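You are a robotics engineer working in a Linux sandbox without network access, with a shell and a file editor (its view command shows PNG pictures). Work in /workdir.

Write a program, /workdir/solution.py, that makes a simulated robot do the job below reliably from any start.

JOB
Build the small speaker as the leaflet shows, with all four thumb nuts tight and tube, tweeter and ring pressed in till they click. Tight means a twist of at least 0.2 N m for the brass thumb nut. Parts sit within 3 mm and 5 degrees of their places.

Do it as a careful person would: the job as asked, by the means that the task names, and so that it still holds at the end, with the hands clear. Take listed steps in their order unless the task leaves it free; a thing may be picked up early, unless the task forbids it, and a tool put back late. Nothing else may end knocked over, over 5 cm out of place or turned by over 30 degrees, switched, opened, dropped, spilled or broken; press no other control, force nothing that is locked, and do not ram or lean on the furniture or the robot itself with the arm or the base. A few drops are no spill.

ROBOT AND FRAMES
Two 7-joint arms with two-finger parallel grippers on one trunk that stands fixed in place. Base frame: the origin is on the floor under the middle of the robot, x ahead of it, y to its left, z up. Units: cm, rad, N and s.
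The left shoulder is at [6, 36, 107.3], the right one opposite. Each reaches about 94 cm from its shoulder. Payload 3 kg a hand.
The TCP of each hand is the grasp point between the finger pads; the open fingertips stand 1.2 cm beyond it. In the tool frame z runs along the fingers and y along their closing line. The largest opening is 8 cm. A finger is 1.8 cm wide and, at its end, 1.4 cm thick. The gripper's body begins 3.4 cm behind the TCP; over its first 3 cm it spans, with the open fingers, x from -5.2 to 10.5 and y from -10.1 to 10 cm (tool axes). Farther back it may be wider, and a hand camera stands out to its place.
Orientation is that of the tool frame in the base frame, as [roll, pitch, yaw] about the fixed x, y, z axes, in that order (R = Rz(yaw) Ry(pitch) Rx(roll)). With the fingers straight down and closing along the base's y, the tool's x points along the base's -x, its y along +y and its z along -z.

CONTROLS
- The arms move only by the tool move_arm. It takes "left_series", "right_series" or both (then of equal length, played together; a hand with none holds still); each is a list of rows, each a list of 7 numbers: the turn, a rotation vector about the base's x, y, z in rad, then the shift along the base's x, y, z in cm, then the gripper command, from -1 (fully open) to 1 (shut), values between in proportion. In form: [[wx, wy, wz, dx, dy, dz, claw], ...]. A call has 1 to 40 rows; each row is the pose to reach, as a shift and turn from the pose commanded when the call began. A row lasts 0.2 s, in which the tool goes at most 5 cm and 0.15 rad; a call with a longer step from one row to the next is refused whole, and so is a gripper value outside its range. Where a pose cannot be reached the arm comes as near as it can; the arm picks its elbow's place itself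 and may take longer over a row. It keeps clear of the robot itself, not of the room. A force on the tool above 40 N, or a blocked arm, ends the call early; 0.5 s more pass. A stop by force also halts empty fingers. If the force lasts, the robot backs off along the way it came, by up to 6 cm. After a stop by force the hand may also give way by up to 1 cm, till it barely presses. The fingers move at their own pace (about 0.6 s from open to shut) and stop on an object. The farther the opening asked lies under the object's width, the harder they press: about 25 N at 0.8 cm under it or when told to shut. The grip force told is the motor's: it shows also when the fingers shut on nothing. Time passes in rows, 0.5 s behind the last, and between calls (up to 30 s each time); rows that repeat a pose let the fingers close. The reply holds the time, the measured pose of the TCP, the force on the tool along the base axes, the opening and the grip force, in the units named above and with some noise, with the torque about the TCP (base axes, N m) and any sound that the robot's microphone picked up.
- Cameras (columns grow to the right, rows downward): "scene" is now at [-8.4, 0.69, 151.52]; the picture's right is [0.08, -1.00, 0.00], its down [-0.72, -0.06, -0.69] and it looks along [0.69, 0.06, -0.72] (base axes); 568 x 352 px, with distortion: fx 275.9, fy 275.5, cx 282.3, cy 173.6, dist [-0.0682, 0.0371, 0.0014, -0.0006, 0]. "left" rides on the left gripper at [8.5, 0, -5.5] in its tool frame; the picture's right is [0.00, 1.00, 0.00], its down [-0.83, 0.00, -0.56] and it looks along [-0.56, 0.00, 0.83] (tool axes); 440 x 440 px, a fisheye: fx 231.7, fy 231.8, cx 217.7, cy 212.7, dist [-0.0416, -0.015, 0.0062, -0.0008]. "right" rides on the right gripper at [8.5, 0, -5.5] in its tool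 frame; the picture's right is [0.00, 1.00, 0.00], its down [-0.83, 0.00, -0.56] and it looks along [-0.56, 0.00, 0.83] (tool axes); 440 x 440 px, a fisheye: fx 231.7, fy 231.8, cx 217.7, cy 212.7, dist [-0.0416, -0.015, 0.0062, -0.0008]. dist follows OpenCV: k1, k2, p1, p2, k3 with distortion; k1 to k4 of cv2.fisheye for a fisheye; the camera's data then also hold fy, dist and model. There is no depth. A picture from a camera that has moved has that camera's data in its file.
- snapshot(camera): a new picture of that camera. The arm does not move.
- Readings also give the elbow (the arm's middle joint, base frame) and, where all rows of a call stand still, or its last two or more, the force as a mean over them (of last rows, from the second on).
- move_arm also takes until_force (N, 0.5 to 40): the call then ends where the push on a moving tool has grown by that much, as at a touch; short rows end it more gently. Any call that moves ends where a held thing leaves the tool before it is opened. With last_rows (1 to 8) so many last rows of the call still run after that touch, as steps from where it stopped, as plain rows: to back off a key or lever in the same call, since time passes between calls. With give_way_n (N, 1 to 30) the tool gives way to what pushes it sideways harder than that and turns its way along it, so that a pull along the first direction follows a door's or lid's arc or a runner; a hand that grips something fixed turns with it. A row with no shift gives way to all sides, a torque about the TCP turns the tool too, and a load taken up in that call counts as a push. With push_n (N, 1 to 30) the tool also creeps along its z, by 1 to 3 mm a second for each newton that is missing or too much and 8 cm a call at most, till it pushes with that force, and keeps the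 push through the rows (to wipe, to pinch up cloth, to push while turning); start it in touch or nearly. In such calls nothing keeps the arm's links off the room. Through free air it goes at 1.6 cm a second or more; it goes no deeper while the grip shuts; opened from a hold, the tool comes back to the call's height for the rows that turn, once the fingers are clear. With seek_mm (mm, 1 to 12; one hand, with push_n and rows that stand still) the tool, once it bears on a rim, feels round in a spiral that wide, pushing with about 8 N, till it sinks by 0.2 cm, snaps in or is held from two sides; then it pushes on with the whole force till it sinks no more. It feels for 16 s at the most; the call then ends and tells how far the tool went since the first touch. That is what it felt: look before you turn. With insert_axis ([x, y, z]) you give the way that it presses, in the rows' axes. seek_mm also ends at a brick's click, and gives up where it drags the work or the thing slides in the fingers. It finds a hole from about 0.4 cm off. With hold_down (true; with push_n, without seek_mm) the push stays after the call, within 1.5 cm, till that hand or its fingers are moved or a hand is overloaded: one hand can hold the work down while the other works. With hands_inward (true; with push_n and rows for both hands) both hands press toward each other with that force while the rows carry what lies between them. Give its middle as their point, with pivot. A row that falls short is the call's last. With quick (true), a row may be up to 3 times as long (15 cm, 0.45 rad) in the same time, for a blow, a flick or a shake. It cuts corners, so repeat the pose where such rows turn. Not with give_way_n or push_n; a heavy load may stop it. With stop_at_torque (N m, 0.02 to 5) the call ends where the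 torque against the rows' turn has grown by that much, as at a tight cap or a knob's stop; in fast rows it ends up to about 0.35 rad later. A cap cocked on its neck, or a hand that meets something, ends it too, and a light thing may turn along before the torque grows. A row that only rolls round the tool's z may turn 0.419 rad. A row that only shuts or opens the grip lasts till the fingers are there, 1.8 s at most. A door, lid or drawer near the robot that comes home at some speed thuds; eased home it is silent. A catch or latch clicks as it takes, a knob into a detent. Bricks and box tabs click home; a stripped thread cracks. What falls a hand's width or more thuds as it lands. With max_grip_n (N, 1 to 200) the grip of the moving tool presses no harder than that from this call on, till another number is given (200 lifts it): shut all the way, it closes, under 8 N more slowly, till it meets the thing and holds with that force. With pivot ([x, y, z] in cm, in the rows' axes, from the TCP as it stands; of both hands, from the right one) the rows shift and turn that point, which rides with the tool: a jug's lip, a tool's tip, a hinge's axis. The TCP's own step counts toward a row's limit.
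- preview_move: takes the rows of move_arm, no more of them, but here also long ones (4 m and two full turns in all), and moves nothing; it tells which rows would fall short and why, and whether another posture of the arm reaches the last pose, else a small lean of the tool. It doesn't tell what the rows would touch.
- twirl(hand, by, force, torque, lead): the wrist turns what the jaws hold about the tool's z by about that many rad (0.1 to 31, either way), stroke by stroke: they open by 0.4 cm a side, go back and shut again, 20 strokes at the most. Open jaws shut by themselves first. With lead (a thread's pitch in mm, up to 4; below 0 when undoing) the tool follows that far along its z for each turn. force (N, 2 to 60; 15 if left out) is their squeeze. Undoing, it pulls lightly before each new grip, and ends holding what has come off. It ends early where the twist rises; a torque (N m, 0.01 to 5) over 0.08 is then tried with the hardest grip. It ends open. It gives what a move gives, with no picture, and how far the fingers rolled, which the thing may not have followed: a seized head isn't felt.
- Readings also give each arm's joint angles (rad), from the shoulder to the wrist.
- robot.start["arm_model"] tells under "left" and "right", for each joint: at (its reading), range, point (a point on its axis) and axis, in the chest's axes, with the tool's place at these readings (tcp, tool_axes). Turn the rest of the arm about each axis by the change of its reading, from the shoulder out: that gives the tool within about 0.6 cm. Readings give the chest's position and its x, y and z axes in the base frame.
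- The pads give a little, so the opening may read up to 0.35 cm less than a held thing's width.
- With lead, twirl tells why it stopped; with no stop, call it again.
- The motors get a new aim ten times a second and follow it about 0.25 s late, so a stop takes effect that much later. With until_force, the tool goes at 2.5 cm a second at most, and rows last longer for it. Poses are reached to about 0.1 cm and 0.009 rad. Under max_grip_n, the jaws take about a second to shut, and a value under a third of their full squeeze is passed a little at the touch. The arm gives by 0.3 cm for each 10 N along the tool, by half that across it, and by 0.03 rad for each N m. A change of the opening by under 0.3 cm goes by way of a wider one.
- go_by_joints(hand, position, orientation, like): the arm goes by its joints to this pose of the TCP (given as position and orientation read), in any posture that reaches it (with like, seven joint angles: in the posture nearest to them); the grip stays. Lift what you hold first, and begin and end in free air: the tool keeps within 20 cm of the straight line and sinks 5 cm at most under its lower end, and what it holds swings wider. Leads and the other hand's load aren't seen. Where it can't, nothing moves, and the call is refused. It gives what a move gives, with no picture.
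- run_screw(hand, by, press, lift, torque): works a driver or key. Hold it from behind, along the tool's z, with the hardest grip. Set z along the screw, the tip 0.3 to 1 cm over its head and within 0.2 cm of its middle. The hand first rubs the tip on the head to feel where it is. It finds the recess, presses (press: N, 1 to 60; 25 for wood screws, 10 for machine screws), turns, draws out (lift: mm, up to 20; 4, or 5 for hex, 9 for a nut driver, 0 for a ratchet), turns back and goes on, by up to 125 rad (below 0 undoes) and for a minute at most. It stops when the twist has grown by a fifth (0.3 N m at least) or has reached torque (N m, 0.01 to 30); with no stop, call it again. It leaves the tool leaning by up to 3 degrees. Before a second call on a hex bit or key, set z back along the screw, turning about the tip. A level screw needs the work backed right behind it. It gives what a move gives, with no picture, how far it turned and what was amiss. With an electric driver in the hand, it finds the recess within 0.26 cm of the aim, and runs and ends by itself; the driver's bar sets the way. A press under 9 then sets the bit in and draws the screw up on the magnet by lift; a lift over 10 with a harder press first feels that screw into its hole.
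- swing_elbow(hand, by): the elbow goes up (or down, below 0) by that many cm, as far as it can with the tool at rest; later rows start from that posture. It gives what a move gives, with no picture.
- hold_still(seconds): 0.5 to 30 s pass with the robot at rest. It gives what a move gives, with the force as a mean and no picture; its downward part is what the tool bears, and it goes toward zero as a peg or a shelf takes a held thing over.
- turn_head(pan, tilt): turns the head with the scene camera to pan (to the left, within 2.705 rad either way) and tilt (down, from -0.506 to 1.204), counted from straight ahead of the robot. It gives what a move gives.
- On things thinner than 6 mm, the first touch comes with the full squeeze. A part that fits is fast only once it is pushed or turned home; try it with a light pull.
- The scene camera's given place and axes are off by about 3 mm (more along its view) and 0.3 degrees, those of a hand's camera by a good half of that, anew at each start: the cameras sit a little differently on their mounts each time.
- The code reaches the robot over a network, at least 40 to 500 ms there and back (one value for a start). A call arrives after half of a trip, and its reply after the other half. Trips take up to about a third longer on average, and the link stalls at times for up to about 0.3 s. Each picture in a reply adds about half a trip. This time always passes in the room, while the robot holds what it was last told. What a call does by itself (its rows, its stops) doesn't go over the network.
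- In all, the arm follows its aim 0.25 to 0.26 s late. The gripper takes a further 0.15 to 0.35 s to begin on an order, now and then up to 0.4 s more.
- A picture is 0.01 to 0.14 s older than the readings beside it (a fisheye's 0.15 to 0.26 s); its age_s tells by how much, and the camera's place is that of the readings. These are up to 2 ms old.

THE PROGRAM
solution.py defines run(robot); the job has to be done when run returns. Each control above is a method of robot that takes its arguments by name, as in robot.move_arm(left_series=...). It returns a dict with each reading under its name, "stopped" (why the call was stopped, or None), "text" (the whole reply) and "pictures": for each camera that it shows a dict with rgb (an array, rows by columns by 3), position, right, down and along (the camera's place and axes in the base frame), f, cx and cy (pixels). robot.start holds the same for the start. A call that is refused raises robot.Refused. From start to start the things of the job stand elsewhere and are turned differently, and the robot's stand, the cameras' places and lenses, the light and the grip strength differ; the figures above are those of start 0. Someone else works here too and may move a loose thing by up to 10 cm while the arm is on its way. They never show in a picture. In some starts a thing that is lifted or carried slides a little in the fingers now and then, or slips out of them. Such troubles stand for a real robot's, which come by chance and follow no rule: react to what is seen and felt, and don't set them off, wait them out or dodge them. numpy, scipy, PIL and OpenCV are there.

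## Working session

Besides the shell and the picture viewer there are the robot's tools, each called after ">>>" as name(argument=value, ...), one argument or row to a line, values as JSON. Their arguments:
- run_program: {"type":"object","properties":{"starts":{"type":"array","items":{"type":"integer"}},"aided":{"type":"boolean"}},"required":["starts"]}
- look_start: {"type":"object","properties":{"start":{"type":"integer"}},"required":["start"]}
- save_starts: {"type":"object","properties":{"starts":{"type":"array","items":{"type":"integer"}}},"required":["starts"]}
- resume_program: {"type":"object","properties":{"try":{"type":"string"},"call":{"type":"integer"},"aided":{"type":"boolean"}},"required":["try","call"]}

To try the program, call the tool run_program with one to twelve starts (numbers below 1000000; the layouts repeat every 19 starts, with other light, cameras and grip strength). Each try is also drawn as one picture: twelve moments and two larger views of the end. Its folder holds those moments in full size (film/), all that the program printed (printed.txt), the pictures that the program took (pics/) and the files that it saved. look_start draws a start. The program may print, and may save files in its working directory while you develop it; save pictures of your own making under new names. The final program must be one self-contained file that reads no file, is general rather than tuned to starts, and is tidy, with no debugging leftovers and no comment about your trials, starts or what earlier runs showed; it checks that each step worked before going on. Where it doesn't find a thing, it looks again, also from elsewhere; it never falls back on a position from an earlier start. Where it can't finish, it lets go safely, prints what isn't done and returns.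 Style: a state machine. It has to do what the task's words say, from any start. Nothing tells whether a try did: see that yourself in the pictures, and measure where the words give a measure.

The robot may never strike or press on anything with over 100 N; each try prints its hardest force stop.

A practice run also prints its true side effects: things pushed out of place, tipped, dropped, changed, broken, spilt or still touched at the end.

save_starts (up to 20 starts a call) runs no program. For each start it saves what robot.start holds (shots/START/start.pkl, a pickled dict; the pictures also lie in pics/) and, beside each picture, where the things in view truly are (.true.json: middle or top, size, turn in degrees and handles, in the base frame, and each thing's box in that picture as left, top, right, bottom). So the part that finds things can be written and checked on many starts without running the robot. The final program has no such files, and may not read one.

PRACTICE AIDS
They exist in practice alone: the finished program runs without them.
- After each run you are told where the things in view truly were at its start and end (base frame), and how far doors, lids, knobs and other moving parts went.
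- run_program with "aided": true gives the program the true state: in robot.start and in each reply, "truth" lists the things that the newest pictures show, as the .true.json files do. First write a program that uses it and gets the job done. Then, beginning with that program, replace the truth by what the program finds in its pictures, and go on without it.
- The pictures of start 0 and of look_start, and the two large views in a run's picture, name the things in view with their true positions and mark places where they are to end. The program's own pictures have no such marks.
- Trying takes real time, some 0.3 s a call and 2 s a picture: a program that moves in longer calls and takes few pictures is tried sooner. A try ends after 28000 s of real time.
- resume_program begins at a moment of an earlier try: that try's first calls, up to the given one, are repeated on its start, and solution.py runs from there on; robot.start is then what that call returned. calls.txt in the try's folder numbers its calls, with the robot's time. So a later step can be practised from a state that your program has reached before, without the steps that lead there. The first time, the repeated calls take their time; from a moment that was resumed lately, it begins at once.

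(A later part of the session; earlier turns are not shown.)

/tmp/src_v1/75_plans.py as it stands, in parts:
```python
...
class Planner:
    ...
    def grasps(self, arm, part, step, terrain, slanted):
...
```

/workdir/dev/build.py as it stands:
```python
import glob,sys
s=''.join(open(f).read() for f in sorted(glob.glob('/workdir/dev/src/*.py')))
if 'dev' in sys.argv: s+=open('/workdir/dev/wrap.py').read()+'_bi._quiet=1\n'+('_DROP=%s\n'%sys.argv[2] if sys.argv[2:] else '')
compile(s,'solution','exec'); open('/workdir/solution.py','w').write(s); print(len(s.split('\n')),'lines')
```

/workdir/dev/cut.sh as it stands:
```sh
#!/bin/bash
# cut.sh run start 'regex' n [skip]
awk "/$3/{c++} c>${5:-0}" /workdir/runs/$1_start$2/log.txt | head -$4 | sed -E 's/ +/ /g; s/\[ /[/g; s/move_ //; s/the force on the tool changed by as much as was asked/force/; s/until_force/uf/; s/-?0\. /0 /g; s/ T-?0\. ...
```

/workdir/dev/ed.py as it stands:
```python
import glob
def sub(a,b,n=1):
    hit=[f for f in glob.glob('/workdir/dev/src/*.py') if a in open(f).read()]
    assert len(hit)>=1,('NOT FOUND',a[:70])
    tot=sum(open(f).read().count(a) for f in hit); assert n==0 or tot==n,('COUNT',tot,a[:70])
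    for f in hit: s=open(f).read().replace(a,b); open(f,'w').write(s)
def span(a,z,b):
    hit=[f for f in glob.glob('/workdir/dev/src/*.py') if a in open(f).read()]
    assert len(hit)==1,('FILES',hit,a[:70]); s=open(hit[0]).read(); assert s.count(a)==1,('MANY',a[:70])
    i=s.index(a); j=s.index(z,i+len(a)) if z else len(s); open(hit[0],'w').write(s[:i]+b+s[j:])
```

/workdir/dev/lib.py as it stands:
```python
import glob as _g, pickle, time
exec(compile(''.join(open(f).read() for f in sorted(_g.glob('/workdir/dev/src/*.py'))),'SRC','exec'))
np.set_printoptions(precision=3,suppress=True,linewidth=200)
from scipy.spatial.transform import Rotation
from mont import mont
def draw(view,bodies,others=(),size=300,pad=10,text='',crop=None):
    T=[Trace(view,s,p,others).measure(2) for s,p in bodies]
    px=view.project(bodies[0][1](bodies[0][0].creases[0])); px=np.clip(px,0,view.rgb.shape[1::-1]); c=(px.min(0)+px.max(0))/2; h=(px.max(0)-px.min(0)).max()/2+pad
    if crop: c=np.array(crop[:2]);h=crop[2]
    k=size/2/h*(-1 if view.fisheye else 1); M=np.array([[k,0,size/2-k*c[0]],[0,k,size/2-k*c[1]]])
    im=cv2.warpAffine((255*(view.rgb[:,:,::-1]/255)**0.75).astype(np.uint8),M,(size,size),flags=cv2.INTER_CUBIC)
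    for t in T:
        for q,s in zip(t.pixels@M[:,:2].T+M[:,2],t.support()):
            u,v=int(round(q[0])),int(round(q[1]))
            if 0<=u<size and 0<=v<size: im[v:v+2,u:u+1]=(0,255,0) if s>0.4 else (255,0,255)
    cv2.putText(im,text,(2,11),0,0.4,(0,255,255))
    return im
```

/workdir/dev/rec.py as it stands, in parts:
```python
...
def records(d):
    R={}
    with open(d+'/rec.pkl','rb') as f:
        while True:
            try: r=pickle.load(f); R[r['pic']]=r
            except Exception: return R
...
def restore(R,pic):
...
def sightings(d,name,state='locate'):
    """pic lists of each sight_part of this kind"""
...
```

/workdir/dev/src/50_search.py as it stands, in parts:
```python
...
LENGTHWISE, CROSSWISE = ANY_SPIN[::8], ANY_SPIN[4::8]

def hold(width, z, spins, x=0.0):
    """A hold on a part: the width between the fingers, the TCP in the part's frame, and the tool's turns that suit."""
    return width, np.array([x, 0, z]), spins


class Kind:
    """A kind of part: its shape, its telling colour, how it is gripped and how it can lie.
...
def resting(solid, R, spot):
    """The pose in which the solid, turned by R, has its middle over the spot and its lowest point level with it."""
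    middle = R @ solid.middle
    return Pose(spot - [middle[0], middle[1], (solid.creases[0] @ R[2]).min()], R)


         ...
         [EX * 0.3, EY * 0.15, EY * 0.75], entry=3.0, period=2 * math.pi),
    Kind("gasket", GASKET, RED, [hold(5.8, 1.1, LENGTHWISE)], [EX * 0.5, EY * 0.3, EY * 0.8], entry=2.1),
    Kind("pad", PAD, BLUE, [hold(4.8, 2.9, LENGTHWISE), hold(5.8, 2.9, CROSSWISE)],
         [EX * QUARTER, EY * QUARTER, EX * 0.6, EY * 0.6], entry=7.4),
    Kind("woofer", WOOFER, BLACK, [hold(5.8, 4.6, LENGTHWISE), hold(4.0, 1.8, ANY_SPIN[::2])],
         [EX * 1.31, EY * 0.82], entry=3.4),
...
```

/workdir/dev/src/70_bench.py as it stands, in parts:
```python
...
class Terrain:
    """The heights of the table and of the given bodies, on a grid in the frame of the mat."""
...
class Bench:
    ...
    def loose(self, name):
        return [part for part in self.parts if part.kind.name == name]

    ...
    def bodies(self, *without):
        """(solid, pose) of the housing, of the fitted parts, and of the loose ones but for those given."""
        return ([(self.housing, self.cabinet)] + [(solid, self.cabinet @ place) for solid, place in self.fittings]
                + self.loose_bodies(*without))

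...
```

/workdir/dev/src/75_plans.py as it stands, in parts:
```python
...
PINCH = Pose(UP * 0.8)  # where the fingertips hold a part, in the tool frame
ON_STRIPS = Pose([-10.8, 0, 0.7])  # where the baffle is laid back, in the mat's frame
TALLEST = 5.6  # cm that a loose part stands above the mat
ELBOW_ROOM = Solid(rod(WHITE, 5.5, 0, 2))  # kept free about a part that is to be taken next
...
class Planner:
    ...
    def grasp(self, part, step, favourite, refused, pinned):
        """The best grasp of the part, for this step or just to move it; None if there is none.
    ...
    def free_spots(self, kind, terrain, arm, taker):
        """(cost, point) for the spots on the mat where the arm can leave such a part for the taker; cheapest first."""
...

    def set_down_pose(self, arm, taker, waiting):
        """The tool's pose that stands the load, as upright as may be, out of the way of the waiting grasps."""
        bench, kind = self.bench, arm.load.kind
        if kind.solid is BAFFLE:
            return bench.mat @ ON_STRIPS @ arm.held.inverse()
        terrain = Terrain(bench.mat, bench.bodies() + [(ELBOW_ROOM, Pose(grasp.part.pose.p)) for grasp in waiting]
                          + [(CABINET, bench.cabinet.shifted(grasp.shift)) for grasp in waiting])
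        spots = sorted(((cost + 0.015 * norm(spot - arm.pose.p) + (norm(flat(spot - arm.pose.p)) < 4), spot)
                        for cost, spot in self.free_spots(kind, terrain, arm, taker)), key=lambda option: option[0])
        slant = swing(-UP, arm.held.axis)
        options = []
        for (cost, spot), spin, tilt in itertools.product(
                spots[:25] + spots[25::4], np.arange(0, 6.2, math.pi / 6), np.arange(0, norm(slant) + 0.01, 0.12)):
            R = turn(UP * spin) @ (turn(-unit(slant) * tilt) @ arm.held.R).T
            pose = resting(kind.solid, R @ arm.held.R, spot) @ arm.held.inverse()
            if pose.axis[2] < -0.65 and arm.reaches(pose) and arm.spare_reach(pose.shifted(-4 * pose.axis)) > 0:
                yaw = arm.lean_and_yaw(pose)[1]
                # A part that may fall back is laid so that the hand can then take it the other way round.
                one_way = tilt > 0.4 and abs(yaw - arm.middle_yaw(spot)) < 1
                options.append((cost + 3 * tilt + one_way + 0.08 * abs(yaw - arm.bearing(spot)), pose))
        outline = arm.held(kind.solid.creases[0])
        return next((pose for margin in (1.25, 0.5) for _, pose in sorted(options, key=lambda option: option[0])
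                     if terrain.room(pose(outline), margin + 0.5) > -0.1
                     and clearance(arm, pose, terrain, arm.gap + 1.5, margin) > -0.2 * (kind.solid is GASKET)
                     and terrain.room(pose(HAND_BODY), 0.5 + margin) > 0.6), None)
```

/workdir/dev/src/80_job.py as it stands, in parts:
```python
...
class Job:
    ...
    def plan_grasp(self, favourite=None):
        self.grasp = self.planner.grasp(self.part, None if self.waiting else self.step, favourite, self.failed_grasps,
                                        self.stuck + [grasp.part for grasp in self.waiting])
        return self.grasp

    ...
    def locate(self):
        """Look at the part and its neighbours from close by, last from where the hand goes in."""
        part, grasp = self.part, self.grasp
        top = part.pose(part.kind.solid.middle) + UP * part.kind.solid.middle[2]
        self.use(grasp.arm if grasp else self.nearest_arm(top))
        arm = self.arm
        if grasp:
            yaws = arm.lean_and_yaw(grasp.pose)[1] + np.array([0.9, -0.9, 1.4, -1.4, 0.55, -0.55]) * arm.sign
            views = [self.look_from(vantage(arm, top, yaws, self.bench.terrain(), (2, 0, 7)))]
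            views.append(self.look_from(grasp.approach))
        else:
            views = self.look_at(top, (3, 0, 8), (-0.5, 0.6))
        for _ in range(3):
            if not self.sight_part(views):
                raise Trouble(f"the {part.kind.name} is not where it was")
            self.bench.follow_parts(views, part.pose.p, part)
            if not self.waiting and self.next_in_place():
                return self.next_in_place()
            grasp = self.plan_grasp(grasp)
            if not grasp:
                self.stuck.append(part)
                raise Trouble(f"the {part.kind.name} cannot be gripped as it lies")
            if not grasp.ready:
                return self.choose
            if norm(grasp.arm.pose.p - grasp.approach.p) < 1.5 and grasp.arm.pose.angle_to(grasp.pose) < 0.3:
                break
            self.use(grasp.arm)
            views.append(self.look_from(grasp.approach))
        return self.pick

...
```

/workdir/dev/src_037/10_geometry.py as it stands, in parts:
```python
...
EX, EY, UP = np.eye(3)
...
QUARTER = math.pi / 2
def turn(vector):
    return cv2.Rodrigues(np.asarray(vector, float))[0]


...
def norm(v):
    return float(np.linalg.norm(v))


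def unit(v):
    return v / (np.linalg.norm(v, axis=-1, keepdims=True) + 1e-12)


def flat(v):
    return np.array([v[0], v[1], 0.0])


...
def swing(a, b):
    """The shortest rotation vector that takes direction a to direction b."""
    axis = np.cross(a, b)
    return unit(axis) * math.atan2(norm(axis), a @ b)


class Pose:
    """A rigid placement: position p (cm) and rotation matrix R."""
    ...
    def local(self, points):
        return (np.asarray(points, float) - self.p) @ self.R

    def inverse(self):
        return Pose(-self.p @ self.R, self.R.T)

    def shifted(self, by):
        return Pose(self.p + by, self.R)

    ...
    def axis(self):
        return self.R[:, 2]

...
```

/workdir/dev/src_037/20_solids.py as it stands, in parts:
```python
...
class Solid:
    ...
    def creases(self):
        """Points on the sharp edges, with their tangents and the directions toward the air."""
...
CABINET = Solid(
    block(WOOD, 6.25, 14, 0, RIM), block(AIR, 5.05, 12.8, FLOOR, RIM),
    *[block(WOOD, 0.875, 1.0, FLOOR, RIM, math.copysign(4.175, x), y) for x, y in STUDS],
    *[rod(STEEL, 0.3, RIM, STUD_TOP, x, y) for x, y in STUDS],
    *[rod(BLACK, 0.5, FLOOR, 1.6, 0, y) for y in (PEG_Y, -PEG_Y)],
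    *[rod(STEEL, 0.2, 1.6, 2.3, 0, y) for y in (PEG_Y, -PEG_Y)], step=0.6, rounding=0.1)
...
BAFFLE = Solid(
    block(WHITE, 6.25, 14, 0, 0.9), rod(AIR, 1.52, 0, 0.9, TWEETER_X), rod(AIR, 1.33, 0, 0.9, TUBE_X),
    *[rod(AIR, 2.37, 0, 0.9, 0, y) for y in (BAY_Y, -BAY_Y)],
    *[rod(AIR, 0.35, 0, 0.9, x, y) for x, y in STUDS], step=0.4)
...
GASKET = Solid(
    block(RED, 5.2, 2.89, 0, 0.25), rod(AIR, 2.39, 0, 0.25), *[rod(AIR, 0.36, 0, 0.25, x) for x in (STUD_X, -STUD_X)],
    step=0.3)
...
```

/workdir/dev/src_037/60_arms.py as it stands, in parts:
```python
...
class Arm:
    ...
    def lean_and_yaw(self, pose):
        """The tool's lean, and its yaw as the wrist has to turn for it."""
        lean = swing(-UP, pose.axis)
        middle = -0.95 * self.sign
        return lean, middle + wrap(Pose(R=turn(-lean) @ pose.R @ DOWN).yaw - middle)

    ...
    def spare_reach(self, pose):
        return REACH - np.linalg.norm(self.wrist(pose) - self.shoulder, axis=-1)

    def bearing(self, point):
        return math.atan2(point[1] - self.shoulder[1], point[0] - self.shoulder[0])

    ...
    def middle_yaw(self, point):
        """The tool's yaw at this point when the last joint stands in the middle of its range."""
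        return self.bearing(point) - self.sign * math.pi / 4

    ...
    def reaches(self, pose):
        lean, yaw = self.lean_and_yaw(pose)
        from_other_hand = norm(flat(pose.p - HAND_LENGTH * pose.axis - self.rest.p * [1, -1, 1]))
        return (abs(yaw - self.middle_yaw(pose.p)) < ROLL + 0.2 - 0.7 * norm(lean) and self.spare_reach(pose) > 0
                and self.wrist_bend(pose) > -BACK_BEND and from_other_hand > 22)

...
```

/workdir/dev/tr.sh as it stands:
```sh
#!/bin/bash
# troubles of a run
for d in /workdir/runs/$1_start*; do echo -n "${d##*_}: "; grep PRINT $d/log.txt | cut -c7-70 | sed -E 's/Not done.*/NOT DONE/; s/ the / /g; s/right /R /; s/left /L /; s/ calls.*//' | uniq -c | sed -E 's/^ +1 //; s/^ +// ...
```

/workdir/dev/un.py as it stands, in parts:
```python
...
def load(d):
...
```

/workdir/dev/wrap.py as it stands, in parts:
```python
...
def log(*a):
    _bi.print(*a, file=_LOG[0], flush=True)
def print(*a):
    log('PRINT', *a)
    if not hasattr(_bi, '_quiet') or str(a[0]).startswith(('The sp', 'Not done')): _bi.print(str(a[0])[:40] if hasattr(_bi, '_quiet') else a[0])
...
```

```bash
cd /workdir; dev/tr.sh 039 | cut -c1-400;  W=170 dev/cut.sh 039 412 'FORCED baffle' 50 | tail -34
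```

```text
start404: FORCED baffle;12 baffle: hand met something on its way;NOT DONE;t 281; slides 0 setdowns 11 nudges 0 seeks 0 
start409: FORCED baffle;12 baffle: hand met something on its way;NOT DONE;t 233; slides 0 setdowns 11 nudges 0 seeks 0 
start412: FORCED baffle;12 baffle: hand met something on its way;NOT DONE;t 248; slides 0 setdowns 11 nudges 0 seeks 0 
start413: FORCED baffle;12 baffle: hand met something on its way;NOT DONE;t 244; slides 0 setdowns 11 nudges 0 seeks 0 
start414: FORCED baffle;7 baffle: hand met something on its way;baffle: baffle slipped out of fingers;FORCED baffle;FORCED gasket;R gasket: woofer cannot be gripped as it lies;R gasket: fingers did not shut on gasket as planned;9 R gasket: gasket cannot be gripped as it lies;NOT DONE;t 734; slides 4 setdowns 8 nudges 0 seeks 0 
start415: FORCED baffle;12 baffle: hand met something on its way;NOT DONE;t 237; slides 0 setdowns 11 nudges 0 seeks 0 
 58 t156 l[16][0.33 -0.69 -0.86 -0.17 1.41 0.98 -1. ] -> [68.11 3.45 87.6 ] F[0.3 1.2 0.7] gap8.02/0 j7 0.34 sp3 
 59 pic 25 left
 sight True baffle [67. 3.19 78.85] yaw3 tilt42.2 ERR [0 -0.1 -0.02] tilt 43 dyaw 1
 follow cpu 0.0
 grasp left [69.84 3.4 83.25] lean,yaw -0.0 -0.74 -1.53 open 3.5 direct False cost 4.11 baffle
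== pick [baffle] t156 cpu56
 60 t159 l[2][0 0 0 0.67 0 -1.74 0.14] -> [68.76 3.4 85.83] F[0.1 0.5 -0.2] gap3.46/0 j7 0.37 sp3 
 61 t161 l[6][0 0 0 1.02 0 -2.61 0.14] uf=4 -> [69.84 3.36 83.29] F[-0.3 -0.9 0.5] gap3.46/0 j7 0.40 sp3 
 62 t162 l[1][0 0 0 0 0 0 1.] -> [69.82 3.36 83.26] F[0.1 0.4 0.4] T-0.07 gap2.22/33 j7 0.40 sp3 
 63 t164 l[3][0 0 0 -0.02 -0.03 2. 1. ] -> [69.76 3.31 85.22] F[-0.6 -0.9 -2. ] gap2.22/33 j7 0.36 sp3 
== set_down [baffle] t164 cpu56
 64 pic 26 left
 load baffle [66.93 3.18 80.78] yaw3 tilt42.1 ERR [0.03 -0.02 0.02] tilt 42 dyaw 1 held [0.08 -5.08 1.38] [0 0 -1.]
 65 t166 l[8][0.01 0.73 -0.04 -6.45 -1.24 -4.44 1. ] -> [63.21 2.11 80.91] F[0.1 0.5 -1.7] gap2.22/33 j7 -0.65 sp11 
 66 t169 l[7][0 0 0 0.02 0 -3.31 1. ] uf=4 -> [63.2 2.06 78.3 ] F[-1.7 1.7 -0.3] gap2.22/33 j7 -0.63 sp11 STOP stopped in row 7 (left hand): force; the commanded pose now
PRINT baffle: the hand met something on its way
== recover [baffle] t169 cpu56
 67 t170 l[4][0 -0.01 0.01 -0.16 -0.05 1.5 1. ] uf=7 -> [63.15 2.14 79.77] F[0.1 -0.1 -1.5] gap2.22/33 j7 -0.64 sp10 
 68 t171 l[3][0 0 0 -0.04 0.07 2.97 1. ] -> [63.21 2.36 82.83] F[0.2 0.7 -1.1] gap2.22/34 j7 -0.66 sp11 
== set_down [baffle] t171 cpu56
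 69 pic 27 left
 load baffle [58.13 2.39 81.41] yaw0 tilt0.2 ERR [0.03 -0.01 -0.04] tilt 1 dyaw 0 held [0.08 -5.09 1.38] [0 0 -1.]
 70 t173 l[4][0 0 -0.01 0.22 -0.06 -1.96 1. ] -> [63.33 2.1 80.78] F[0 -0.5 -2. ] gap2.22/33 j7 -0.66 sp10 
 71 t176 l[7][0 0 0 0.01 0 -3.3 1. ] uf=4 -> [63.55 2.11 78.28] F[-2.1 0.3 0.9] gap2.22/33 j7 -0.64 sp10 STOP stopped in row 7 (left hand): force; the commanded pose now 
PRINT baffle: the hand met something on its way
== recover [baffle] t176 cpu56
 72 t177 l[4][0 -0.01 0.01 0.18 0 1.51 1. ] uf=7 -> [63.6 2.07 79.81] F[-0.4 -0.4 -2.4] gap2.22/33 j7 -0.65 sp10 
 73 t179 l[4][0 0 0 0.04 -0.04 3.03 1. ] -> [63.59 2.02 82.74] F[0.9 0 -1.5] gap2.22/33 j7 -0.66 sp10 
== set_down [baffle] t179 cpu56
 74 pic 28 left
 load baffle [58.52 2.03 81.29] yaw1 tilt0.6 ERR [0.01 -0.07 0.04] tilt 1 dyaw -0 held [0.08 -5.09 1.39] [0 0 -1.]
 75 t180 l[4][0 0.01 -0.01 -0.22 0.05 -1.99 1. ] -> [63.47 2.16 80.82] F[0.4 0.2 -2.6] gap2.22/33 j7 -0.67 sp10 
 76 t182 l[7][0 0 0 0 0 -3.3 1. ] uf=4 -> [63.53 2.13 78.3 ] F[0 0.4 -2.1] gap2.22/33 j7 -0.65 sp10 STOP stopped in row 7 (left hand): the force on the tool passed its li
PRINT baffle: the hand met something on its way
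```

```bash
cd /workdir; W=170 dev/cut.sh 039 414 'FORCED gasket' 150 | grep -E "sight|grasp|PRINT|part |cab |STOP|== (slide|pick|set_d)" | head -50; W=170 dev/cut.sh 039 414 'FORCED baffle' 150 1 | grep -E "grasp|PRINT|cab " | head -12
```

```text
PRINT FORCED gasket
 cab True cabinet [76.54 6.83 73.82] yaw0 tilt0.0 ERR [-0.16 -0.07 0.02] tilt 0 dyaw 0
 part gasket [78.97 -11.12 76.52] yaw-159 tilt56.5
 grasp right [79.4 -11.65 77.44] lean,yaw 0.05 -0.14 0.79 open 5.3 direct False cost 28.56 gasket SHIFT [5. 4.01 0 ] BLOCK ['woofer']
 sight True woofer [82.98 -14.18 73.81] yaw177 tilt0.0 ERR [-0.02 0.02 0.02] tilt 0 dyaw -0
PRINT right gasket: the woofer cannot be gripped as it lies
 grasp left [79.16 -11.4 77.76] lean,yaw -0.27 -0.42 0.79 open 6.7 direct False cost 29.44 gasket SHIFT [1.49 7. 0 ] BLOCK ['woofer']
 grasp left [82.98 28.88 78.4 ] lean,yaw -0.16 -0.01 0.05 open 7.6 direct False cost 5.23 woofer
 sight True woofer [83. 28.83 73.81] yaw3 tilt0.0 ERR [0 0.03 0.02] tilt 0 dyaw -0
 grasp left [82.99 28.96 78.4 ] lean,yaw -0.16 -0.01 0.05 open 7.6 direct False cost 5.04 woofer
== pick [right gasket] t467 cpu108
== set_down [right gasket] t475 cpu108
 236 t482 l[7][0 0 0 0.01 0.01 -2.01 1. ] uf=3 -> [60.76 24.77 78.37] F[0.2 -0.1 -2.9] gap5.79/33 j7 0.39 sp11 STOP stopped in row 7 (left hand): force; the commanded pos
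 grasp left [79.16 -11.4 77.76] lean,yaw -0.27 -0.42 0.79 open 6.7 direct False cost 26.44 gasket SHIFT [1.49 7. 0 ] BLOCK []
== slide_cabinet [right gasket] t485 cpu109
 cab True cabinet [76.5 6.82 73.82] yaw-0 tilt0.0 ERR [-0.2 -0.08 0.02] tilt 0 dyaw -0
 cab True cabinet [77.96 13.4 73.82] yaw-1 tilt0.0 ERR [0.06 0.1 0.02] tilt 0 dyaw -0
 grasp left [79.16 -11.4 77.76] lean,yaw -0.27 -0.42 0.79 open 6.7 direct False cost 25.26 gasket SHIFT [0.02 1. 0 ] BLOCK []
== slide_cabinet [right gasket] t501 cpu110
 cab True cabinet [77.96 13.4 73.82] yaw-1 tilt0.0 ERR [0.06 0.1 0.02] tilt 0 dyaw -0
 cab True cabinet [77.73 14.13 73.82] yaw-2 tilt0.0 ERR [-0.17 0.13 0.02] tilt 0 dyaw 0
 grasp left [79.16 -11.4 77.76] lean,yaw -0.27 -0.42 0.79 open 6.7 direct False cost 25.25 gasket SHIFT [1. -0.03 0 ] BLOCK []
== slide_cabinet [right gasket] t512 cpu111
 cab True cabinet [77.73 14.13 73.82] yaw-2 tilt0.0 ERR [-0.17 0.13 0.02] tilt 0 dyaw 0
 cab True cabinet [78.46 14.04 73.82] yaw-2 tilt0.0 ERR [0.06 0.04 0.02] tilt 0 dyaw 0
 grasp left [79.16 -11.4 77.76] lean,yaw -0.27 -0.42 0.79 open 7.6 direct False cost 23.92 gasket
 sight True gasket [79.41 -10.87 76.24] yaw-158 tilt55.6 ERR [-0.13 0.02 0.01] tilt 55 dyaw 0
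 grasp left [79.48 -11.03 77.66] lean,yaw -0.27 -0.42 0.79 open 7.4 direct False cost 23.92 gasket
== pick [right gasket] t533 cpu114
PRINT right gasket: the fingers did not shut on the gasket as planned
 cab True cabinet [78.46 14.08 73.82] yaw-2 tilt0.0 ERR [0.06 0.08 0.02] tilt 0 dyaw 0
 grasp right [79.64 -11.42 77.11] lean,yaw 0.0 -0.0 0.39 open 3.9 direct False cost 23.93 gasket
 sight True gasket [78.31 -10.42 73.81] yaw-129 tilt0.0 ERR [0.01 0.08 0.04] tilt 0 dyaw -0
PRINT right gasket: the gasket cannot be gripped as it lies
 cab True cabinet [78.48 14.1 73.82] yaw-2 tilt0.0 ERR [0.08 0.1 0.02] tilt 0 dyaw 0
 sight True gasket [78.31 -10.42 73.81] yaw-129 tilt0.0 ERR [0.01 0.08 0.04] tilt 0 dyaw -0
PRINT FORCED baffle
 cab False cabinet [81.46 7.31 73.82] yaw-0 tilt0.0 ERR [-0.04 0.01 0.02] tilt 0 dyaw -0
 grasp left [72.09 6.61 83.14] lean,yaw 0.0 -0.0 -1.56 open 3.1 direct True cost 0.21 baffle
 grasp left [72.09 6.59 83.16] lean,yaw -0.0 0.0 -1.56 open 3.1 direct True cost 0.01 baffle
 cab True cabinet [81.45 7.27 73.82] yaw-0 tilt0.0 ERR [-0.05 -0.03 0.02] tilt 0 dyaw -0
 cab True cabinet [81.44 7.34 73.82] yaw0 tilt0.0 ERR [-0.06 0.04 0.02] tilt 0 dyaw 0
 grasp right [82.42 -25.19 75.61] lean,yaw 0.0 -0.0 -0.0 open 7.6 direct True cost 1.07 gasket SHIFT [-5. -0.51 0 ] BLOCK []
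 cab True cabinet [81.49 7.27 73.82] yaw-0 tilt0.0 ERR [-0.01 -0.03 0.02] tilt 0 dyaw -0
 cab True cabinet [76.54 6.8 73.82] yaw0 tilt0.0 ERR [-0.16 -0.1 0.02] tilt 0 dyaw 0
 grasp right [82.42 -25.19 75.61] lean,yaw 0.0 -0.0 -0.0 open 7.6 direct True cost 0.05 gasket
 grasp right [82.45 -25.19 75.66] lean,yaw 0.01 0.0 -0.0 open 7.6 direct True cost -0.15 gasket
PRINT FORCED gasket
```

```bash
cd /workdir/dev; cat > e.py <<'E'
from ed import *
sub("""                self.stuck.append(part)
""","""                self.stuck = self.stuck + [part] if self.waiting else []
""")
span("    def set_down_pose(self","        outline = arm.held(kind.solid.creases[0])\n        return next((pose for margin",'''    def layings(self, arm, taker, terrain):
        """(cost, pose of the tool) for the ways to leave the load: on a free spot or, the baffle, on its strips."""
        mat, kind = self.bench.mat, arm.load.kind
        if kind.solid is BAFFLE:
            for nearer, tilt in itertools.product((0.6, 2, 3.5), np.arange(0, 0.45, 0.05)):
                yield tilt + 0.05 * nearer, mat @ resting(BAFFLE, turn(-EY * tilt), STRIPS - EX * nearer) @ arm.held.inverse()
            return
        spots = sorted(((cost + 0.015 * norm(spot - arm.pose.p) + (norm(flat(spot - arm.pose.p)) < 4), spot)
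                        for cost, spot in self.free_spots(kind, terrain, arm, taker)), key=lambda option: option[0])
        slant = swing(-UP, arm.held.axis)
        for (cost, spot), spin, tilt in itertools.product(
                spots[:25] + spots[25::4], np.arange(0, 6.2, math.pi / 6), np.arange(0, norm(slant) + 0.01, 0.12)):
            R = turn(UP * spin) @ (turn(-unit(slant) * tilt) @ arm.held.R).T
            pose = resting(kind.solid, R @ arm.held.R, spot) @ arm.held.inverse()
            if pose.axis[2] < -0.65 and arm.reaches(pose) and arm.spare_reach(pose.shifted(-4 * pose.axis)) > 0:
                yaw = arm.lean_and_yaw(pose)[1]
                # A part that may fall back is laid so that the hand can then take it the other way round.
                one_way = tilt > 0.4 and abs(yaw - arm.middle_yaw(spot)) < 1
                yield cost + 3 * tilt + one_way + 0.08 * abs(yaw - arm.bearing(spot)), pose

    def set_down_pose(self, arm, taker, waiting):
        """The tool's pose that stands the load, as upright as may be, out of the way of the waiting grasps."""
        bench, kind = self.bench, arm.load.kind
        terrain = Terrain(bench.mat, bench.bodies() + [(ELBOW_ROOM, Pose(grasp.part.pose.p)) for grasp in waiting]
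                          + [(CABINET, bench.cabinet.shifted(grasp.shift)) for grasp in waiting])
        options = sorted(self.layings(arm, taker, terrain), key=lambda option: option[0])
''')
sub("for _, pose in sorted(options, key=lambda option: option[0])\n","for _, pose in options\n")
sub("ON_STRIPS = Pose([-10.8, 0, 0.7])  # where the baffle is laid back, in the mat's frame","STRIPS = np.array([-10.2, 0, 0.7])  # the middle of the baffle's rest, in the mat's frame")
E
python e.py; cat > t.py <<'E'
from rec import *
for s in (404,409,412,413,414,415):
    d='../runs/039_start%d'%s; R=records(d)
    L=open(d+'/log.txt').read().split('== set_down')[1]
    pic=int(re.findall(r' pic (\d+)',L)[0]); j=restore(R,pic); a=j.arm
    for sl in (0,4.7):
        j.bench.cabinet=j.bench.cabinet.shifted(-EX*sl)
        q=j.planner.set_down_pose(a,a,[]); print(s,sl,q and (j.bench.mat.local((q@a.held).p),a.lean_and_yaw(q),a.reaches(q)))
d='../runs/039_start414'; R=records(d); j=restore(R,max(R)-3); j.step=j.bench.steps[4]; j.part=[p for p in j.bench.loose('gasket') if p.pose.p[1]<0][0]
for st in j.bench.steps: st.done=st.kind.name=='baffle'
while j.plan_grasp():
    g=j.grasp; print(j.part.kind.name,j.part.pose.p,g.arm.side,g.cost,g.shift,g.rough,[b.kind.name for b in g.blockers])
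    if not g.blockers: break
    j.waiting.append(g); j.part=g.blockers[0]
E
OMP_NUM_THREADS=1 python t.py
```

```text
404 0 (array([-10.689,  -0.   ,   2.246]), (array([ 0.001, -0.09 ,  0.   ]), 1.5825673418837354), True)
404 4.7 (array([-13.546,  -0.   ,   2.843]), (array([ 0.002, -0.19 ,  0.   ]), 1.5825669738918149), True)
409 0 (array([-10.711,  -0.   ,   1.942]), (array([ 0. , -0.2,  0. ]), 1.5707530535092695), True)
409 4.7 (array([-13.589,  -0.   ,   2.246]), (array([ 0.  , -0.25,  0.  ]), 1.570752236187498), True)
412 0 (array([-10.711,  -0.   ,   1.942]), (array([ 0. , -0.2,  0. ]), -1.5703813284585164), True)
412 4.7 (array([-13.589,   0.   ,   2.246]), (array([ 0.  , -0.25,  0.  ]), -1.5703821006967205), True)
413 0 (array([-10.689,   0.   ,   2.246]), (array([-0.  , -0.09,  0.  ]), 1.5708430602970116), True)
413 4.7 (array([-13.546,  -0.   ,   2.843]), (array([ 0.  , -0.19,  0.  ]), 1.5708433795044743), True)
414 0 (array([-10.667,   0.   ,   2.547]), (array([ 0.  , -0.06,  0.  ]), -1.5695407164080748), True)
414 4.7 (array([-13.525,  -0.   ,   3.134]), (array([ 0.  , -0.16,  0.  ]), -1.5695428448242958), True)
415 0 (array([-10.689,  -0.   ,   2.246]), (array([-0.002, -0.17 ,  0.   ]), 1.5611177004204693), True)
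415 4.7 (array([-13.546,   0.   ,   2.843]), (array([-0.003, -0.27 ,  0.   ]), 1.5611152965684851), True)
gasket [ 78.299 -10.415  73.81 ] right 8.34593329605955 [0. 0. 0.] False ['woofer']
woofer [ 85.871 -13.011  73.828] right 5.706876095878849 [0. 0. 0.] False []
```

```bash
cd /workdir; python dev/build.py dev; cat dev/xF.py >> solution.py
```

```text
2297 lines
```

>>> run_program(
  starts=[404,409,413,414],
  aided=true,
)

```text
start 404: the program ran to its end; ended at 646 s after 278 calls; force stops 0; side effects: none; picture: runs/040_start404/film.png
truly, at the start (base frame, cm): open speaker cabinet middle [80.6, -4.5, 79.3], turned -89.0 degrees; crossover board middle [63.6, 39.9, 73.9], turned -160.0 degrees; speaker baffle middle [63.1, -4.6, 74.9], turned -89.0 degrees; damping pad middle [69.4, 14.4, 75.0], turned 168.0 degrees; fibre gasket middle [81.3, 28.0, 74.6], turned -89.0 degrees; small woofer middle [81.9, 17.0, 76.0], turned -86.0 degrees; damping pad middle [72.0, -40.4, 75.0], turned -10.0 degrees; fibre gasket middle [81.9, -37.0, 74.6], turned -89.0 degrees; small woofer middle [79.8, -26.3, 76.0], turned -175.0 degrees; brass thumb nut middle [76.0, 34.5, 74.0], turned 30.0 degrees; brass thumb nut middle [55.9, 22.9, 74.5], turned 18.0 degrees; brass thumb nut middle [55.2, -37.2, 74.1], turned 84.0 degrees; brass thumb nut middle [73.6, -33.5, 74.5], turned -75.0 degrees; dome tweeter middle [57.6, -22.8, 75.6], turned -102.0 degrees; waveguide ring middle [66.5, -27.3, 74.4], turned -114.0 degrees; bass tube middle [81.9, 38.8, 74.6], turned -164.0 degrees
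truly, at the end (base frame, cm): open speaker cabinet middle [75.8, -6.5, 79.3], turned -90.0 degrees; crossover board middle [63.6, 39.9, 73.9], turned -160.0 degrees; speaker baffle middle [75.7, -6.5, 82.2], turned -90.0 degrees; damping pad middle [69.2, 14.4, 75.0], turned 172.0 degrees; fibre gasket middle [75.7, 2.0, 82.8], turned 90.0 degrees; small woofer middle [68.8, 24.9, 76.0], turned -90.0 degrees; damping pad middle [72.0, -40.4, 75.0], turned -10.0 degrees; fibre gasket middle [75.6, -15.0, 82.8], turned -90.0 degrees; small woofer middle [64.8, -35.2, 76.0], turned 90.0 degrees; brass thumb nut middle [76.0, 34.5, 74.0], turned 30.0 degrees; brass thumb nut middle [55.9, 22.9, 74.5], turned 18.0 degrees; brass thumb nut middle [55.2, -37.2, 74.1], turned 84.0 degrees; dome tweeter middle [57.6, -22.8, 75.6], turned -102.0 degrees; waveguide ring middle [66.5, -27.3, 74.4], turned -114.0 degrees; bass tube middle [81.9, 38.8, 74.6], turned -164.0 degrees
The speaker is built.

start 409: the program ran to its end; ended at 545 s after 268 calls; force stops 0; side effects: none; picture: runs/040_start409/film.png
truly, at the start (base frame, cm): open speaker cabinet middle [76.5, -2.7, 79.3], turned -90.0 degrees; crossover board middle [65.7, 29.5, 74.7], turned -4.0 degrees; speaker baffle middle [59.0, -2.7, 74.9], turned -90.0 degrees; damping pad middle [69.0, 37.9, 74.7], turned 43.0 degrees; fibre gasket middle [77.5, 29.8, 74.6], turned -90.0 degrees; small woofer middle [78.0, 18.8, 76.0], turned -87.0 degrees; damping pad middle [64.1, -29.2, 75.0], turned -62.0 degrees; fibre gasket middle [77.5, -35.2, 74.6], turned -90.0 degrees; small woofer middle [78.0, -24.2, 76.0], turned -93.0 degrees; brass thumb nut middle [56.5, 39.5, 73.7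], turned -135.0 degrees; brass thumb nut middle [55.5, 26.2, 74.5], turned 19.0 degrees; brass thumb nut middle [50.6, -33.1, 74.0], turned 150.0 degrees; brass thumb nut middle [66.6, -46.0, 73.7], turned -151.0 degrees; dome tweeter middle [66.0, -40.1, 75.6], turned -88.0 degrees; waveguide ring middle [56.5, -45.3, 73.6], turned 174.0 degrees; bass tube middle [67.1, 22.3, 76.0], turned 18.0 degrees
truly, at the end (base frame, cm): open speaker cabinet middle [71.3, -2.2, 79.3], turned -90.0 degrees; crossover board middle [65.7, 29.5, 74.7], turned -4.0 degrees; speaker baffle middle [71.3, -2.2, 82.2], turned -90.0 degrees; damping pad middle [69.0, 37.9, 74.7], turned 43.0 degrees; fibre gasket middle [71.4, 6.3, 82.8], turned 90.0 degrees; small woofer middle [55.9, 16.3, 76.0], turned -120.0 degrees; damping pad middle [64.1, -29.2, 75.0], turned -62.0 degrees; fibre gasket middle [71.2, -10.7, 82.8], turned 89.0 degrees; small woofer middle [56.0, -19.8, 76.0], turned -60.0 degrees; brass thumb nut middle [56.5, 39.5, 73.7], turned -135.0 degrees; brass thumb nut middle [55.5, 26.2, 74.5], turned 19.0 degrees; brass thumb nut middle [50.6, -33.1, 74.0], turned 150.0 degrees; brass thumb nut middle [66.6, -46.0, 73.7], turned -151.0 degrees; dome tweeter middle [66.0, -40.1, 75.6], turned -88.0 degrees; waveguide ring middle [56.5, -45.3, 73.6], turned 174.0 degrees; bass tube middle [67.1, 22.3, 76.0], turned 18.0 degrees
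The speaker is built.

start 413: the program ran to its end; ended at 752 s after 351 calls; force stops 0; side effects: speaker gasket1 is still touched; picture: runs/040_start413/film.png
truly, at the start (base frame, cm): open speaker cabinet middle [71.5, 2.3, 79.3], turned -90.0 degrees; crossover board middle [72.2, 44.9, 73.9], turned -55.0 degrees; speaker baffle middle [54.0, 2.3, 74.9], turned -90.0 degrees; damping pad middle [62.3, 25.5, 75.0], turned -47.0 degrees; fibre gasket middle [72.5, 34.8, 74.6], turned -90.0 degrees; small woofer middle [73.0, 23.8, 76.0], turned -87.0 degrees; damping pad middle [58.1, -40.6, 74.2], turned 10.0 degrees; fibre gasket middle [72.5, -30.2, 74.6], turned -90.0 degrees; small woofer middle [75.0, -19.0, 76.0], turned -65.0 degrees; brass thumb nut middle [45.6, 25.9, 74.1], turned 141.0 degrees; brass thumb nut middle [61.2, 39.5, 74.5], turned -41.0 degrees; brass thumb nut middle [56.6, -16.1, 74.5], turned 110.0 degrees; brass thumb nut middle [51.5, -37.9, 73.7], turned 34.0 degrees; dome tweeter middle [73.8, -38.2, 74.8], turned 151.0 degrees; waveguide ring middle [63.2, -28.7, 74.4], turned 3.0 degrees; bass tube middle [54.4, 44.8, 74.6], turned -9.0 degrees
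truly, at the end (base frame, cm): open speaker cabinet middle [72.4, 12.0, 79.3], turned -92.0 degrees; crossover board middle [72.2, 44.9, 73.9], turned -55.0 degrees; speaker baffle middle [72.3, 12.1, 82.2], turned -92.0 degrees; damping pad middle [62.3, 25.5, 75.0], turned -47.0 degrees; fibre gasket middle [72.5, 34.8, 74.6], turned -90.0 degrees; small woofer middle [55.5, 33.3, 76.0], turned -90.0 degrees; damping pad middle [58.1, -40.6, 74.2], turned 10.0 degrees; fibre gasket middle [42.4, -35.5, 106.2], turned 94.0 degrees; small woofer middle [75.3, -19.0, 76.0], turned -47.0 degrees; brass thumb nut middle [45.6, 25.9, 74.1], turned 141.0 degrees; brass thumb nut middle [61.2, 39.5, 74.5], turned -41.0 degrees; brass thumb nut middle [56.6, -16.1, 74.5], turned 110.0 degrees; brass thumb nut middle [51.5, -37.9, 73.7], turned 34.0 degrees; dome tweeter middle [75.7, -40.6, 74.8], turned 151.0 degrees; waveguide ring middle [63.2, -28.7, 74.4], turned 3.0 degrees; bass tube middle [54.4, 44.8, 74.6], turned -9.0 degrees
Not done: right gasket, left gasket

start 414: the program ran to its end; ended at 776 s after 382 calls; force stops 0; side effects: none; picture: runs/040_start414/film.png
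truly, at the start (base frame, cm): open speaker cabinet middle [81.5, 7.3, 79.3], turned -90.0 degrees; crossover board middle [59.7, 46.0, 74.6], turned 15.0 degrees; speaker baffle middle [64.0, 7.3, 74.9], turned -90.0 degrees; damping pad middle [72.9, 49.0, 74.2], turned 178.0 degrees; fibre gasket middle [82.5, 39.8, 74.6], turned -90.0 degrees; small woofer middle [83.0, 28.8, 76.0], turned -87.0 degrees; damping pad middle [70.0, -14.2, 75.0], turned -86.0 degrees; fibre gasket middle [82.5, -25.2, 74.6], turned -90.0 degrees; small woofer middle [83.0, -14.2, 76.0], turned -93.0 degrees; brass thumb nut middle [73.4, 39.1, 74.5], turned -162.0 degrees; brass thumb nut middle [65.6, 31.1, 74.5], turned 83.0 degrees; brass thumb nut middle [55.7, -18.3, 74.1], turned -38.0 degrees; brass thumb nut middle [67.1, -20.6, 74.5], turned -121.0 degrees; dome tweeter middle [65.5, -35.5, 74.8], turned 48.0 degrees; waveguide ring middle [70.2, -26.8, 74.4], turned 155.0 degrees; bass tube middle [70.7, 30.1, 76.0], turned 63.0 degrees
truly, at the end (base frame, cm): open speaker cabinet middle [79.3, 14.7, 79.3], turned -91.0 degrees; crossover board middle [59.7, 46.0, 74.6], turned 15.0 degrees; speaker baffle middle [79.4, 14.8, 82.2], turned -91.0 degrees; damping pad middle [72.9, 49.0, 74.2], turned 178.0 degrees; fibre gasket middle [82.5, 39.8, 74.6], turned -90.0 degrees; small woofer middle [60.9, 24.7, 76.0], turned -90.0 degrees; damping pad middle [70.0, -14.2, 75.0], turned -86.0 degrees; fibre gasket middle [58.0, -5.4, 76.7], turned 19.0 degrees; small woofer middle [63.9, -5.2, 76.0], turned -60.0 degrees; brass thumb nut middle [73.4, 39.1, 74.5], turned -162.0 degrees; brass thumb nut middle [65.6, 31.1, 74.5], turned 83.0 degrees; brass thumb nut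 middle [55.7, -18.3, 74.1], turned -38.0 degrees; brass thumb nut middle [67.1, -20.6, 74.5], turned -121.0 degrees; dome tweeter middle [65.5, -35.5, 74.8], turned 48.0 degrees; waveguide ring middle [70.2, -26.8, 74.4], turned 155.0 degrees; bass tube middle [70.7, 30.1, 76.0], turned 63.0 degrees
Not done: right gasket, left gasket
```

```bash
cd /workdir; dev/tr.sh 040 | cut -c1-600; for s in 413 414; do echo; W=175 dev/cut.sh 040 $s 'FORCED gasket' 400 | grep -E -A4 "== pick|== set_d" | grep -E "gap|load|PRINT|==" | grep -v "gap[0-9.]*/0 " | head -24;  W=175 dev/cut.sh 040 $s 'FORCED gasket' 400 | grep -E "sight|PRINT" | head -12; done
```

```text
start404: 2 FORCED baffle;FORCED gasket;R gasket: fingers missed their hold on cabinet;FORCED gasket;The speaker is built.;t 646; slides 6 setdowns 4 nudges 0 seeks 0 thud 
start409: 2 FORCED baffle;2 FORCED gasket;The speaker is built.;t 545; slides 4 setdowns 4 nudges 0 seeks 0 thud 
start413: 2 FORCED baffle;FORCED gasket;R gasket: fingers did not shut on gasket as planned;R gasket: arm fell short of its goal;2 R gasket: fingers did not get around gasket;R gasket: fingers did not shut on gasket as planned;R gasket: arm fell short of its goal;R gasket: gasket is not where it was;2 R gasket: a gasket is nowhere to be seen;NOT DONE;t 752; slides 5 setdowns 3 nudges 0 seeks 0 
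start414: 2 FORCED baffle;FORCED gasket;R gasket: fingers did not shut on gasket as planned;R gasket: gasket is not where it was;R gasket: a gasket is nowhere to be seen;R gasket: gasket is not where it was;2 R gasket: a gasket is nowhere to be seen;NOT DONE;t 776; slides 2 setdowns 4 nudges 0 seeks 0 

== pick [right gasket] t356 cpu94
 158 t361 l[1][0 0 0 0 0 0 1.] -> [73.26 23.85 78.4 ] F[0.5 -0.5 -0.7] gap5.79/23 j7 0.28 sp4 
 159 t363 l[3][0 0 0 -0.07 0.04 2.05 1. ] -> [73.2 23.88 80.4 ] F[-0.2 -0.2 -2.6] T0.05 gap5.79/23 j7 0.28 sp3 
== set_down [right gasket] t363 cpu94
 load woofer [72.91 23.89 75.86] yaw3 tilt0.2 ERR [0.02 -0.01 -0.03] tilt 0 dyaw 0 held [-1.49 0.03 4.3 ] [0.38 0 -0.92]
 161 t366 l[8][0 0 -0.05 -17.42 9.47 2.07 1. ] -> [55.85 33.23 82.52] F[1.1 -0.6 -2. ] gap5.79/22 j7 0.15 sp4 
 162 t368 l[6][0 0 0 0 0.01 -2.53 1. ] uf=4 -> [55.88 33.33 79.96] F[0.4 -0.7 -3. ] gap5.79/23 j7 0.16 sp4 
== pick [right gasket] t413 cpu100
 190 t420 l[15][0 0 0 0.58 -0.44 -2.82 -0.74] uf=4 -> [73.26 -15.74 77.78] F[-1. 0.8 0.5] gap7.01/1 j7 1.48 sp1 
 191 t422 l[1][0 0 0 0 0 0 1.] -> [73.53 -15.84 79.22] F[0.2 1.7 21.2] T-0.18 gap0.71/23 j7 1.47 sp0 
PRINT right gasket: the fingers did not shut on the gasket as planned
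== pick [right gasket] t462 cpu103
PRINT right gasket: the fingers did not get around the gasket
== pick [right gasket] t492 cpu106
PRINT right gasket: the fingers did not get around the gasket
== pick [right gasket] t529 cpu110
 243 t538 r[1][0 0 0 0 0 0 1.] -> [73.34 -15.07 79.11] F[-2.5 5.9 22. ] gap0.00/12 j7 -0.42 sp7 
PRINT right gasket: the fingers did not shut on the gasket as planned
PRINT FORCED gasket
 sight True woofer [73.04 23.79 73.81] yaw3 tilt0.0 ERR [0.04 -0.01 0.02] tilt 0 dyaw -0
 sight True woofer [73.03 23.79 73.81] yaw3 tilt0.0 ERR [0.03 -0.01 0.02] tilt 0 dyaw -0
 sight True gasket [73.06 -15.58 76.35] yaw-155 tilt60.2 ERR [0.01 0.02 0.01] tilt 60 dyaw -0
PRINT right gasket: the fingers did not shut on the gasket as planned
PRINT right gasket: the arm fell short of its goal
 sight True gasket [72.87 -15.73 76.59] yaw-137 tilt72.4 ERR [-0.02 -0.04 0.02] tilt 73 dyaw -0
 sight True gasket [72.88 -15.71 76.58] yaw-137 tilt72.5 ERR [0 -0.02 0.02] tilt 73 dyaw -0
PRINT right gasket: the fingers did not get around the gasket
 sight True gasket [72.89 -15.71 76.6 ] yaw-137 tilt72.5 ERR [0.01 -0.03 0.03] tilt 73 dyaw -0
PRINT right gasket: the fingers did not get around the gasket
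 sight True gasket [72.87 -15.65 76.56] yaw-137 tilt72.7 ERR [-0.01 0.03 -0.01] tilt 73 dyaw -0

== pick [right gasket] t447 cpu119
 206 t454 l[1][0 0 0 0 0 0 1.] -> [82.99 29.02 78.32] F[-0.4 -1.8 -0.1] gap5.82/33 j7 0.10 sp4 
 207 t455 l[3][0 0 0 0.01 0.09 1.97 1. ] -> [82.97 29.06 80.17] F[-0.2 -1.1 -2.6] gap5.82/32 j7 0.10 sp4 
== set_down [right gasket] t455 cpu119
 load woofer [83.03 28.97 75.69] yaw3 tilt0.3 ERR [0.02 -0.02 0 ] tilt 0 dyaw -0 held [-0.05 0.64 4.44] [0 -0.16 -0.99]
 209 t458 l[9][0 0 -0.05 -22.09 -4.13 3.53 1. ] -> [60.89 24.98 83.88] F[-1. 0.2 -2.1] gap5.82/33 j7 0.11 sp5 
 210 t460 l[8][0 0 0 0 -0.01 -4. 1. ] uf=4 -> [60.96 24.89 79.83] F[-0.4 1. -1.6] gap5.82/32 j7 0.12 sp6 
== pick [right gasket] t494 cpu125
 230 t504 r[1][0 0 0 0 0 0 1.] -> [75.64 -10.12 76.74] F[0.9 -0.3 0.1] gap0.00/26 j7 0.54 sp4 
PRINT right gasket: the fingers did not shut on the gasket as planned
== pick [right gasket] t628 cpu142
 300 t635 r[1][0 0 0 0 0 0 1.] -> [82.94 -14.26 78.51] F[0.1 -0.2 -0.3] gap5.77/33 j7 0.57 sp5 
 301 t636 r[3][0 0 0 0.06 -0.04 2.07 1. ] -> [83. -14.33 80.56] F[-0.2 -0.3 -1.8] gap5.77/33 j7 0.57 sp4 
== set_down [right gasket] t636 cpu142
 load woofer [83.08 -14.31 75.92] yaw177 tilt0.4 ERR [0.08 -0.02 0.03] tilt 0 dyaw -0 held [0.51 0 4.61] [-0.13 0 -0.99]
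 303 t639 r[10][-0.01 0 0.58 -19.07 9.04 3.48 1. ] -> [63.9 -5.22 83.94] F[0.7 -1.1 -2.6] gap5.77/32 j7 0.43 sp12 
 304 t642 r[8][0 0 0 0 0 -4. 1.] uf=4 -> [63.75 -5.14 79.89] F[-0.4 1.1 -2.5] gap5.77/33 j7 0.46 sp12 
PRINT FORCED gasket
 sight True woofer [82.99 28.8 73.76] yaw3 tilt0.0 ERR [-0.01 0 -0.03] tilt 0 dyaw -0
 sight True gasket [75.71 -9.28 75.99] yaw-176 tilt48.5 ERR [0 0.01 -0.02] tilt 132 dyaw 0
PRINT right gasket: the fingers did not shut on the gasket as planned
 sight False 
PRINT right gasket: the gasket is not where it was
PRINT right gasket: a gasket is nowhere to be seen
 sight True woofer [82.97 -14.18 73.84] yaw177 tilt0.5 ERR [-0.03 0 0.05] tilt 0 dyaw 0
 sight False 
PRINT right gasket: the gasket is not where it was
PRINT right gasket: a gasket is nowhere to be seen
PRINT right gasket: a gasket is nowhere to be seen
```

```bash
cd /workdir/dev; cat > e.py <<'E'
from ed import *
sub("def hold(width, z, spins, x=0.0):","def hold(width, z, spins, x=0.0, y=0.0):")
sub("np.array([x, 0, z]), spins","np.array([x, y, z]), spins")
sub("""    Kind("gasket", GASKET, RED, [hold(5.8, 1.1, LENGTHWISE)], [EX * 0.5, EY * 0.3, EY * 0.8], entry=2.1),
""","""    Kind("gasket", GASKET, RED,
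         [hold(5.8, 1.1, LENGTHWISE), *[hold(0.25, 0.92, turn(EX * side * QUARTER) @ LENGTHWISE, 0, side * 2.6) for side in (1, -1)]],
         [EX * 0.5, EX * 1.05, EY * 0.3, EY * 0.8], entry=2.1),
""")
E
python e.py; cat > t.py <<'E'
from rec import *
for d in ('040_start413','040_start414','037_start404','039_start414'):
    d='../runs/'+d; R=records(d)
    for pics in sightings(d,'gasket')[1:5]:
        j=restore(R,pics[-1]+1 if pics[-1]+1 in R else pics[-1])
        j.step=j.bench.steps[4]
        for k,st in enumerate(j.bench.steps): st.done=k<4
        c=[p for p in j.bench.loose('gasket') if p.pose and p.pose.tilt>0.4]
        if not c: continue
        j.part=c[0]; g=j.plan_grasp()
        print(d,pics,j.part.pose.p,round(j.part.pose.tilt,2),g and (g.arm.side,round(g.cost,1),g.shift,g.rough,g.width,g.arm.lean_and_yaw(g.pose),[b.kind.name for b in g.blockers]))
        if g and g.width<1:
            a=g.arm; a.load=j.part; a.held=g.held; j.part.pose=None; j.readings[a.side+'_finger_gap']=0.2; q=j.planner.set_down_pose(a,a,[]); print('     ',q and (q.p,a.lean_and_yaw(q),(q@a.held).tilt))
E
OMP_NUM_THREADS=1 python t.py
```

```text
../runs/040_start413 [54, 55] [ 73.059 -15.582  76.349] 1.05 ('right', np.float64(6.9), array([0., 0., 0.]), False, 0.25, (array([ 0.197,  0.234, -0.   ]), 0.4849837346753636), [])
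      (array([ 49.721, -31.982,  77.941]), (array([ 0.675, -0.28 ,  0.   ]), -0.39269908169872414), 0.5999999999995509)
../runs/040_start413 [59, 60] [ 72.865 -15.73   76.586] 1.26 ('right', np.float64(3.8), array([0., 0., 0.]), False, 0.25, (array([ 0.317,  0.108, -0.   ]), 0.729638646999972), [])
      (array([ 55.161, -23.153,  79.022]), (array([-0.58 ,  0.445,  0.   ]), 2.4870941840919203), 0.8399999999994643)
../runs/040_start413 [59, 60, 61] [ 72.877 -15.712  76.582] 1.27 ('right', np.float64(3.8), array([0., 0., 0.]), False, 0.25, (array([ 0.317,  0.106, -0.   ]), 0.7295258311090349), [])
      (array([ 55.161, -23.153,  79.022]), (array([-0.58 ,  0.445,  0.   ]), 2.4870941840919203), 0.8399999999994628)
../runs/040_start413 [65, 66] [ 72.892 -15.713  76.595] 1.26 ('right', np.float64(3.8), array([0., 0., 0.]), False, 0.25, (array([ 0.314,  0.109, -0.   ]), 0.7286738316540149), [])
      (array([ 55.161, -23.153,  79.022]), (array([-0.58 ,  0.445,  0.   ]), 2.487094184091921), 0.839999999999462)
../runs/040_start414 [74, 75] [75.712 -9.281 75.993] 0.85 ('right', np.float64(5.3), array([0., 0., 0.]), False, 0.25, (array([ 0.728, -0.085,  0.   ]), 0.02609294427343234), [])
      (array([62.495, -8.969, 78.984]), (array([ 0.725, -0.095,  0.   ]), -0.1308996938995748), 0.8399999999994646)
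../runs/037_start404 [60, 61] [77.176 11.615 75.727] 0.7 ('left', np.float64(11.3), array([0., 0., 0.]), False, 0.25, (array([-0.711, -0.031,  0.   ]), 0.042274770797906536), ['woofer'])
      (array([69.048, 28.565, 78.18 ]), (array([-0.598, -0.345,  0.   ]), 0.5235987755982985), 0.7199999999994899)
../runs/037_start404 [65, 66] [77.881 10.388 77.595] 0.8 ('left', np.float64(4.9), array([0., 0., 0.]), False, 5.8, (array([-0.053, -0.109,  0.   ]), -2.062981273714108), [])
../runs/039_start414 [86, 87] [ 79.413 -10.872  76.242] 0.97 ('right', np.float64(9.0), array([0., 0., 0.]), False, 0.25, (array([ 0.605,  0.096, -0.   ]), 0.34297289812343235), ['woofer'])
      (array([ 61.023, -10.494,  79.035]), (array([ 0.725, -0.095,  0.   ]), -0.13089969389957523), 0.8399999999994652)
```

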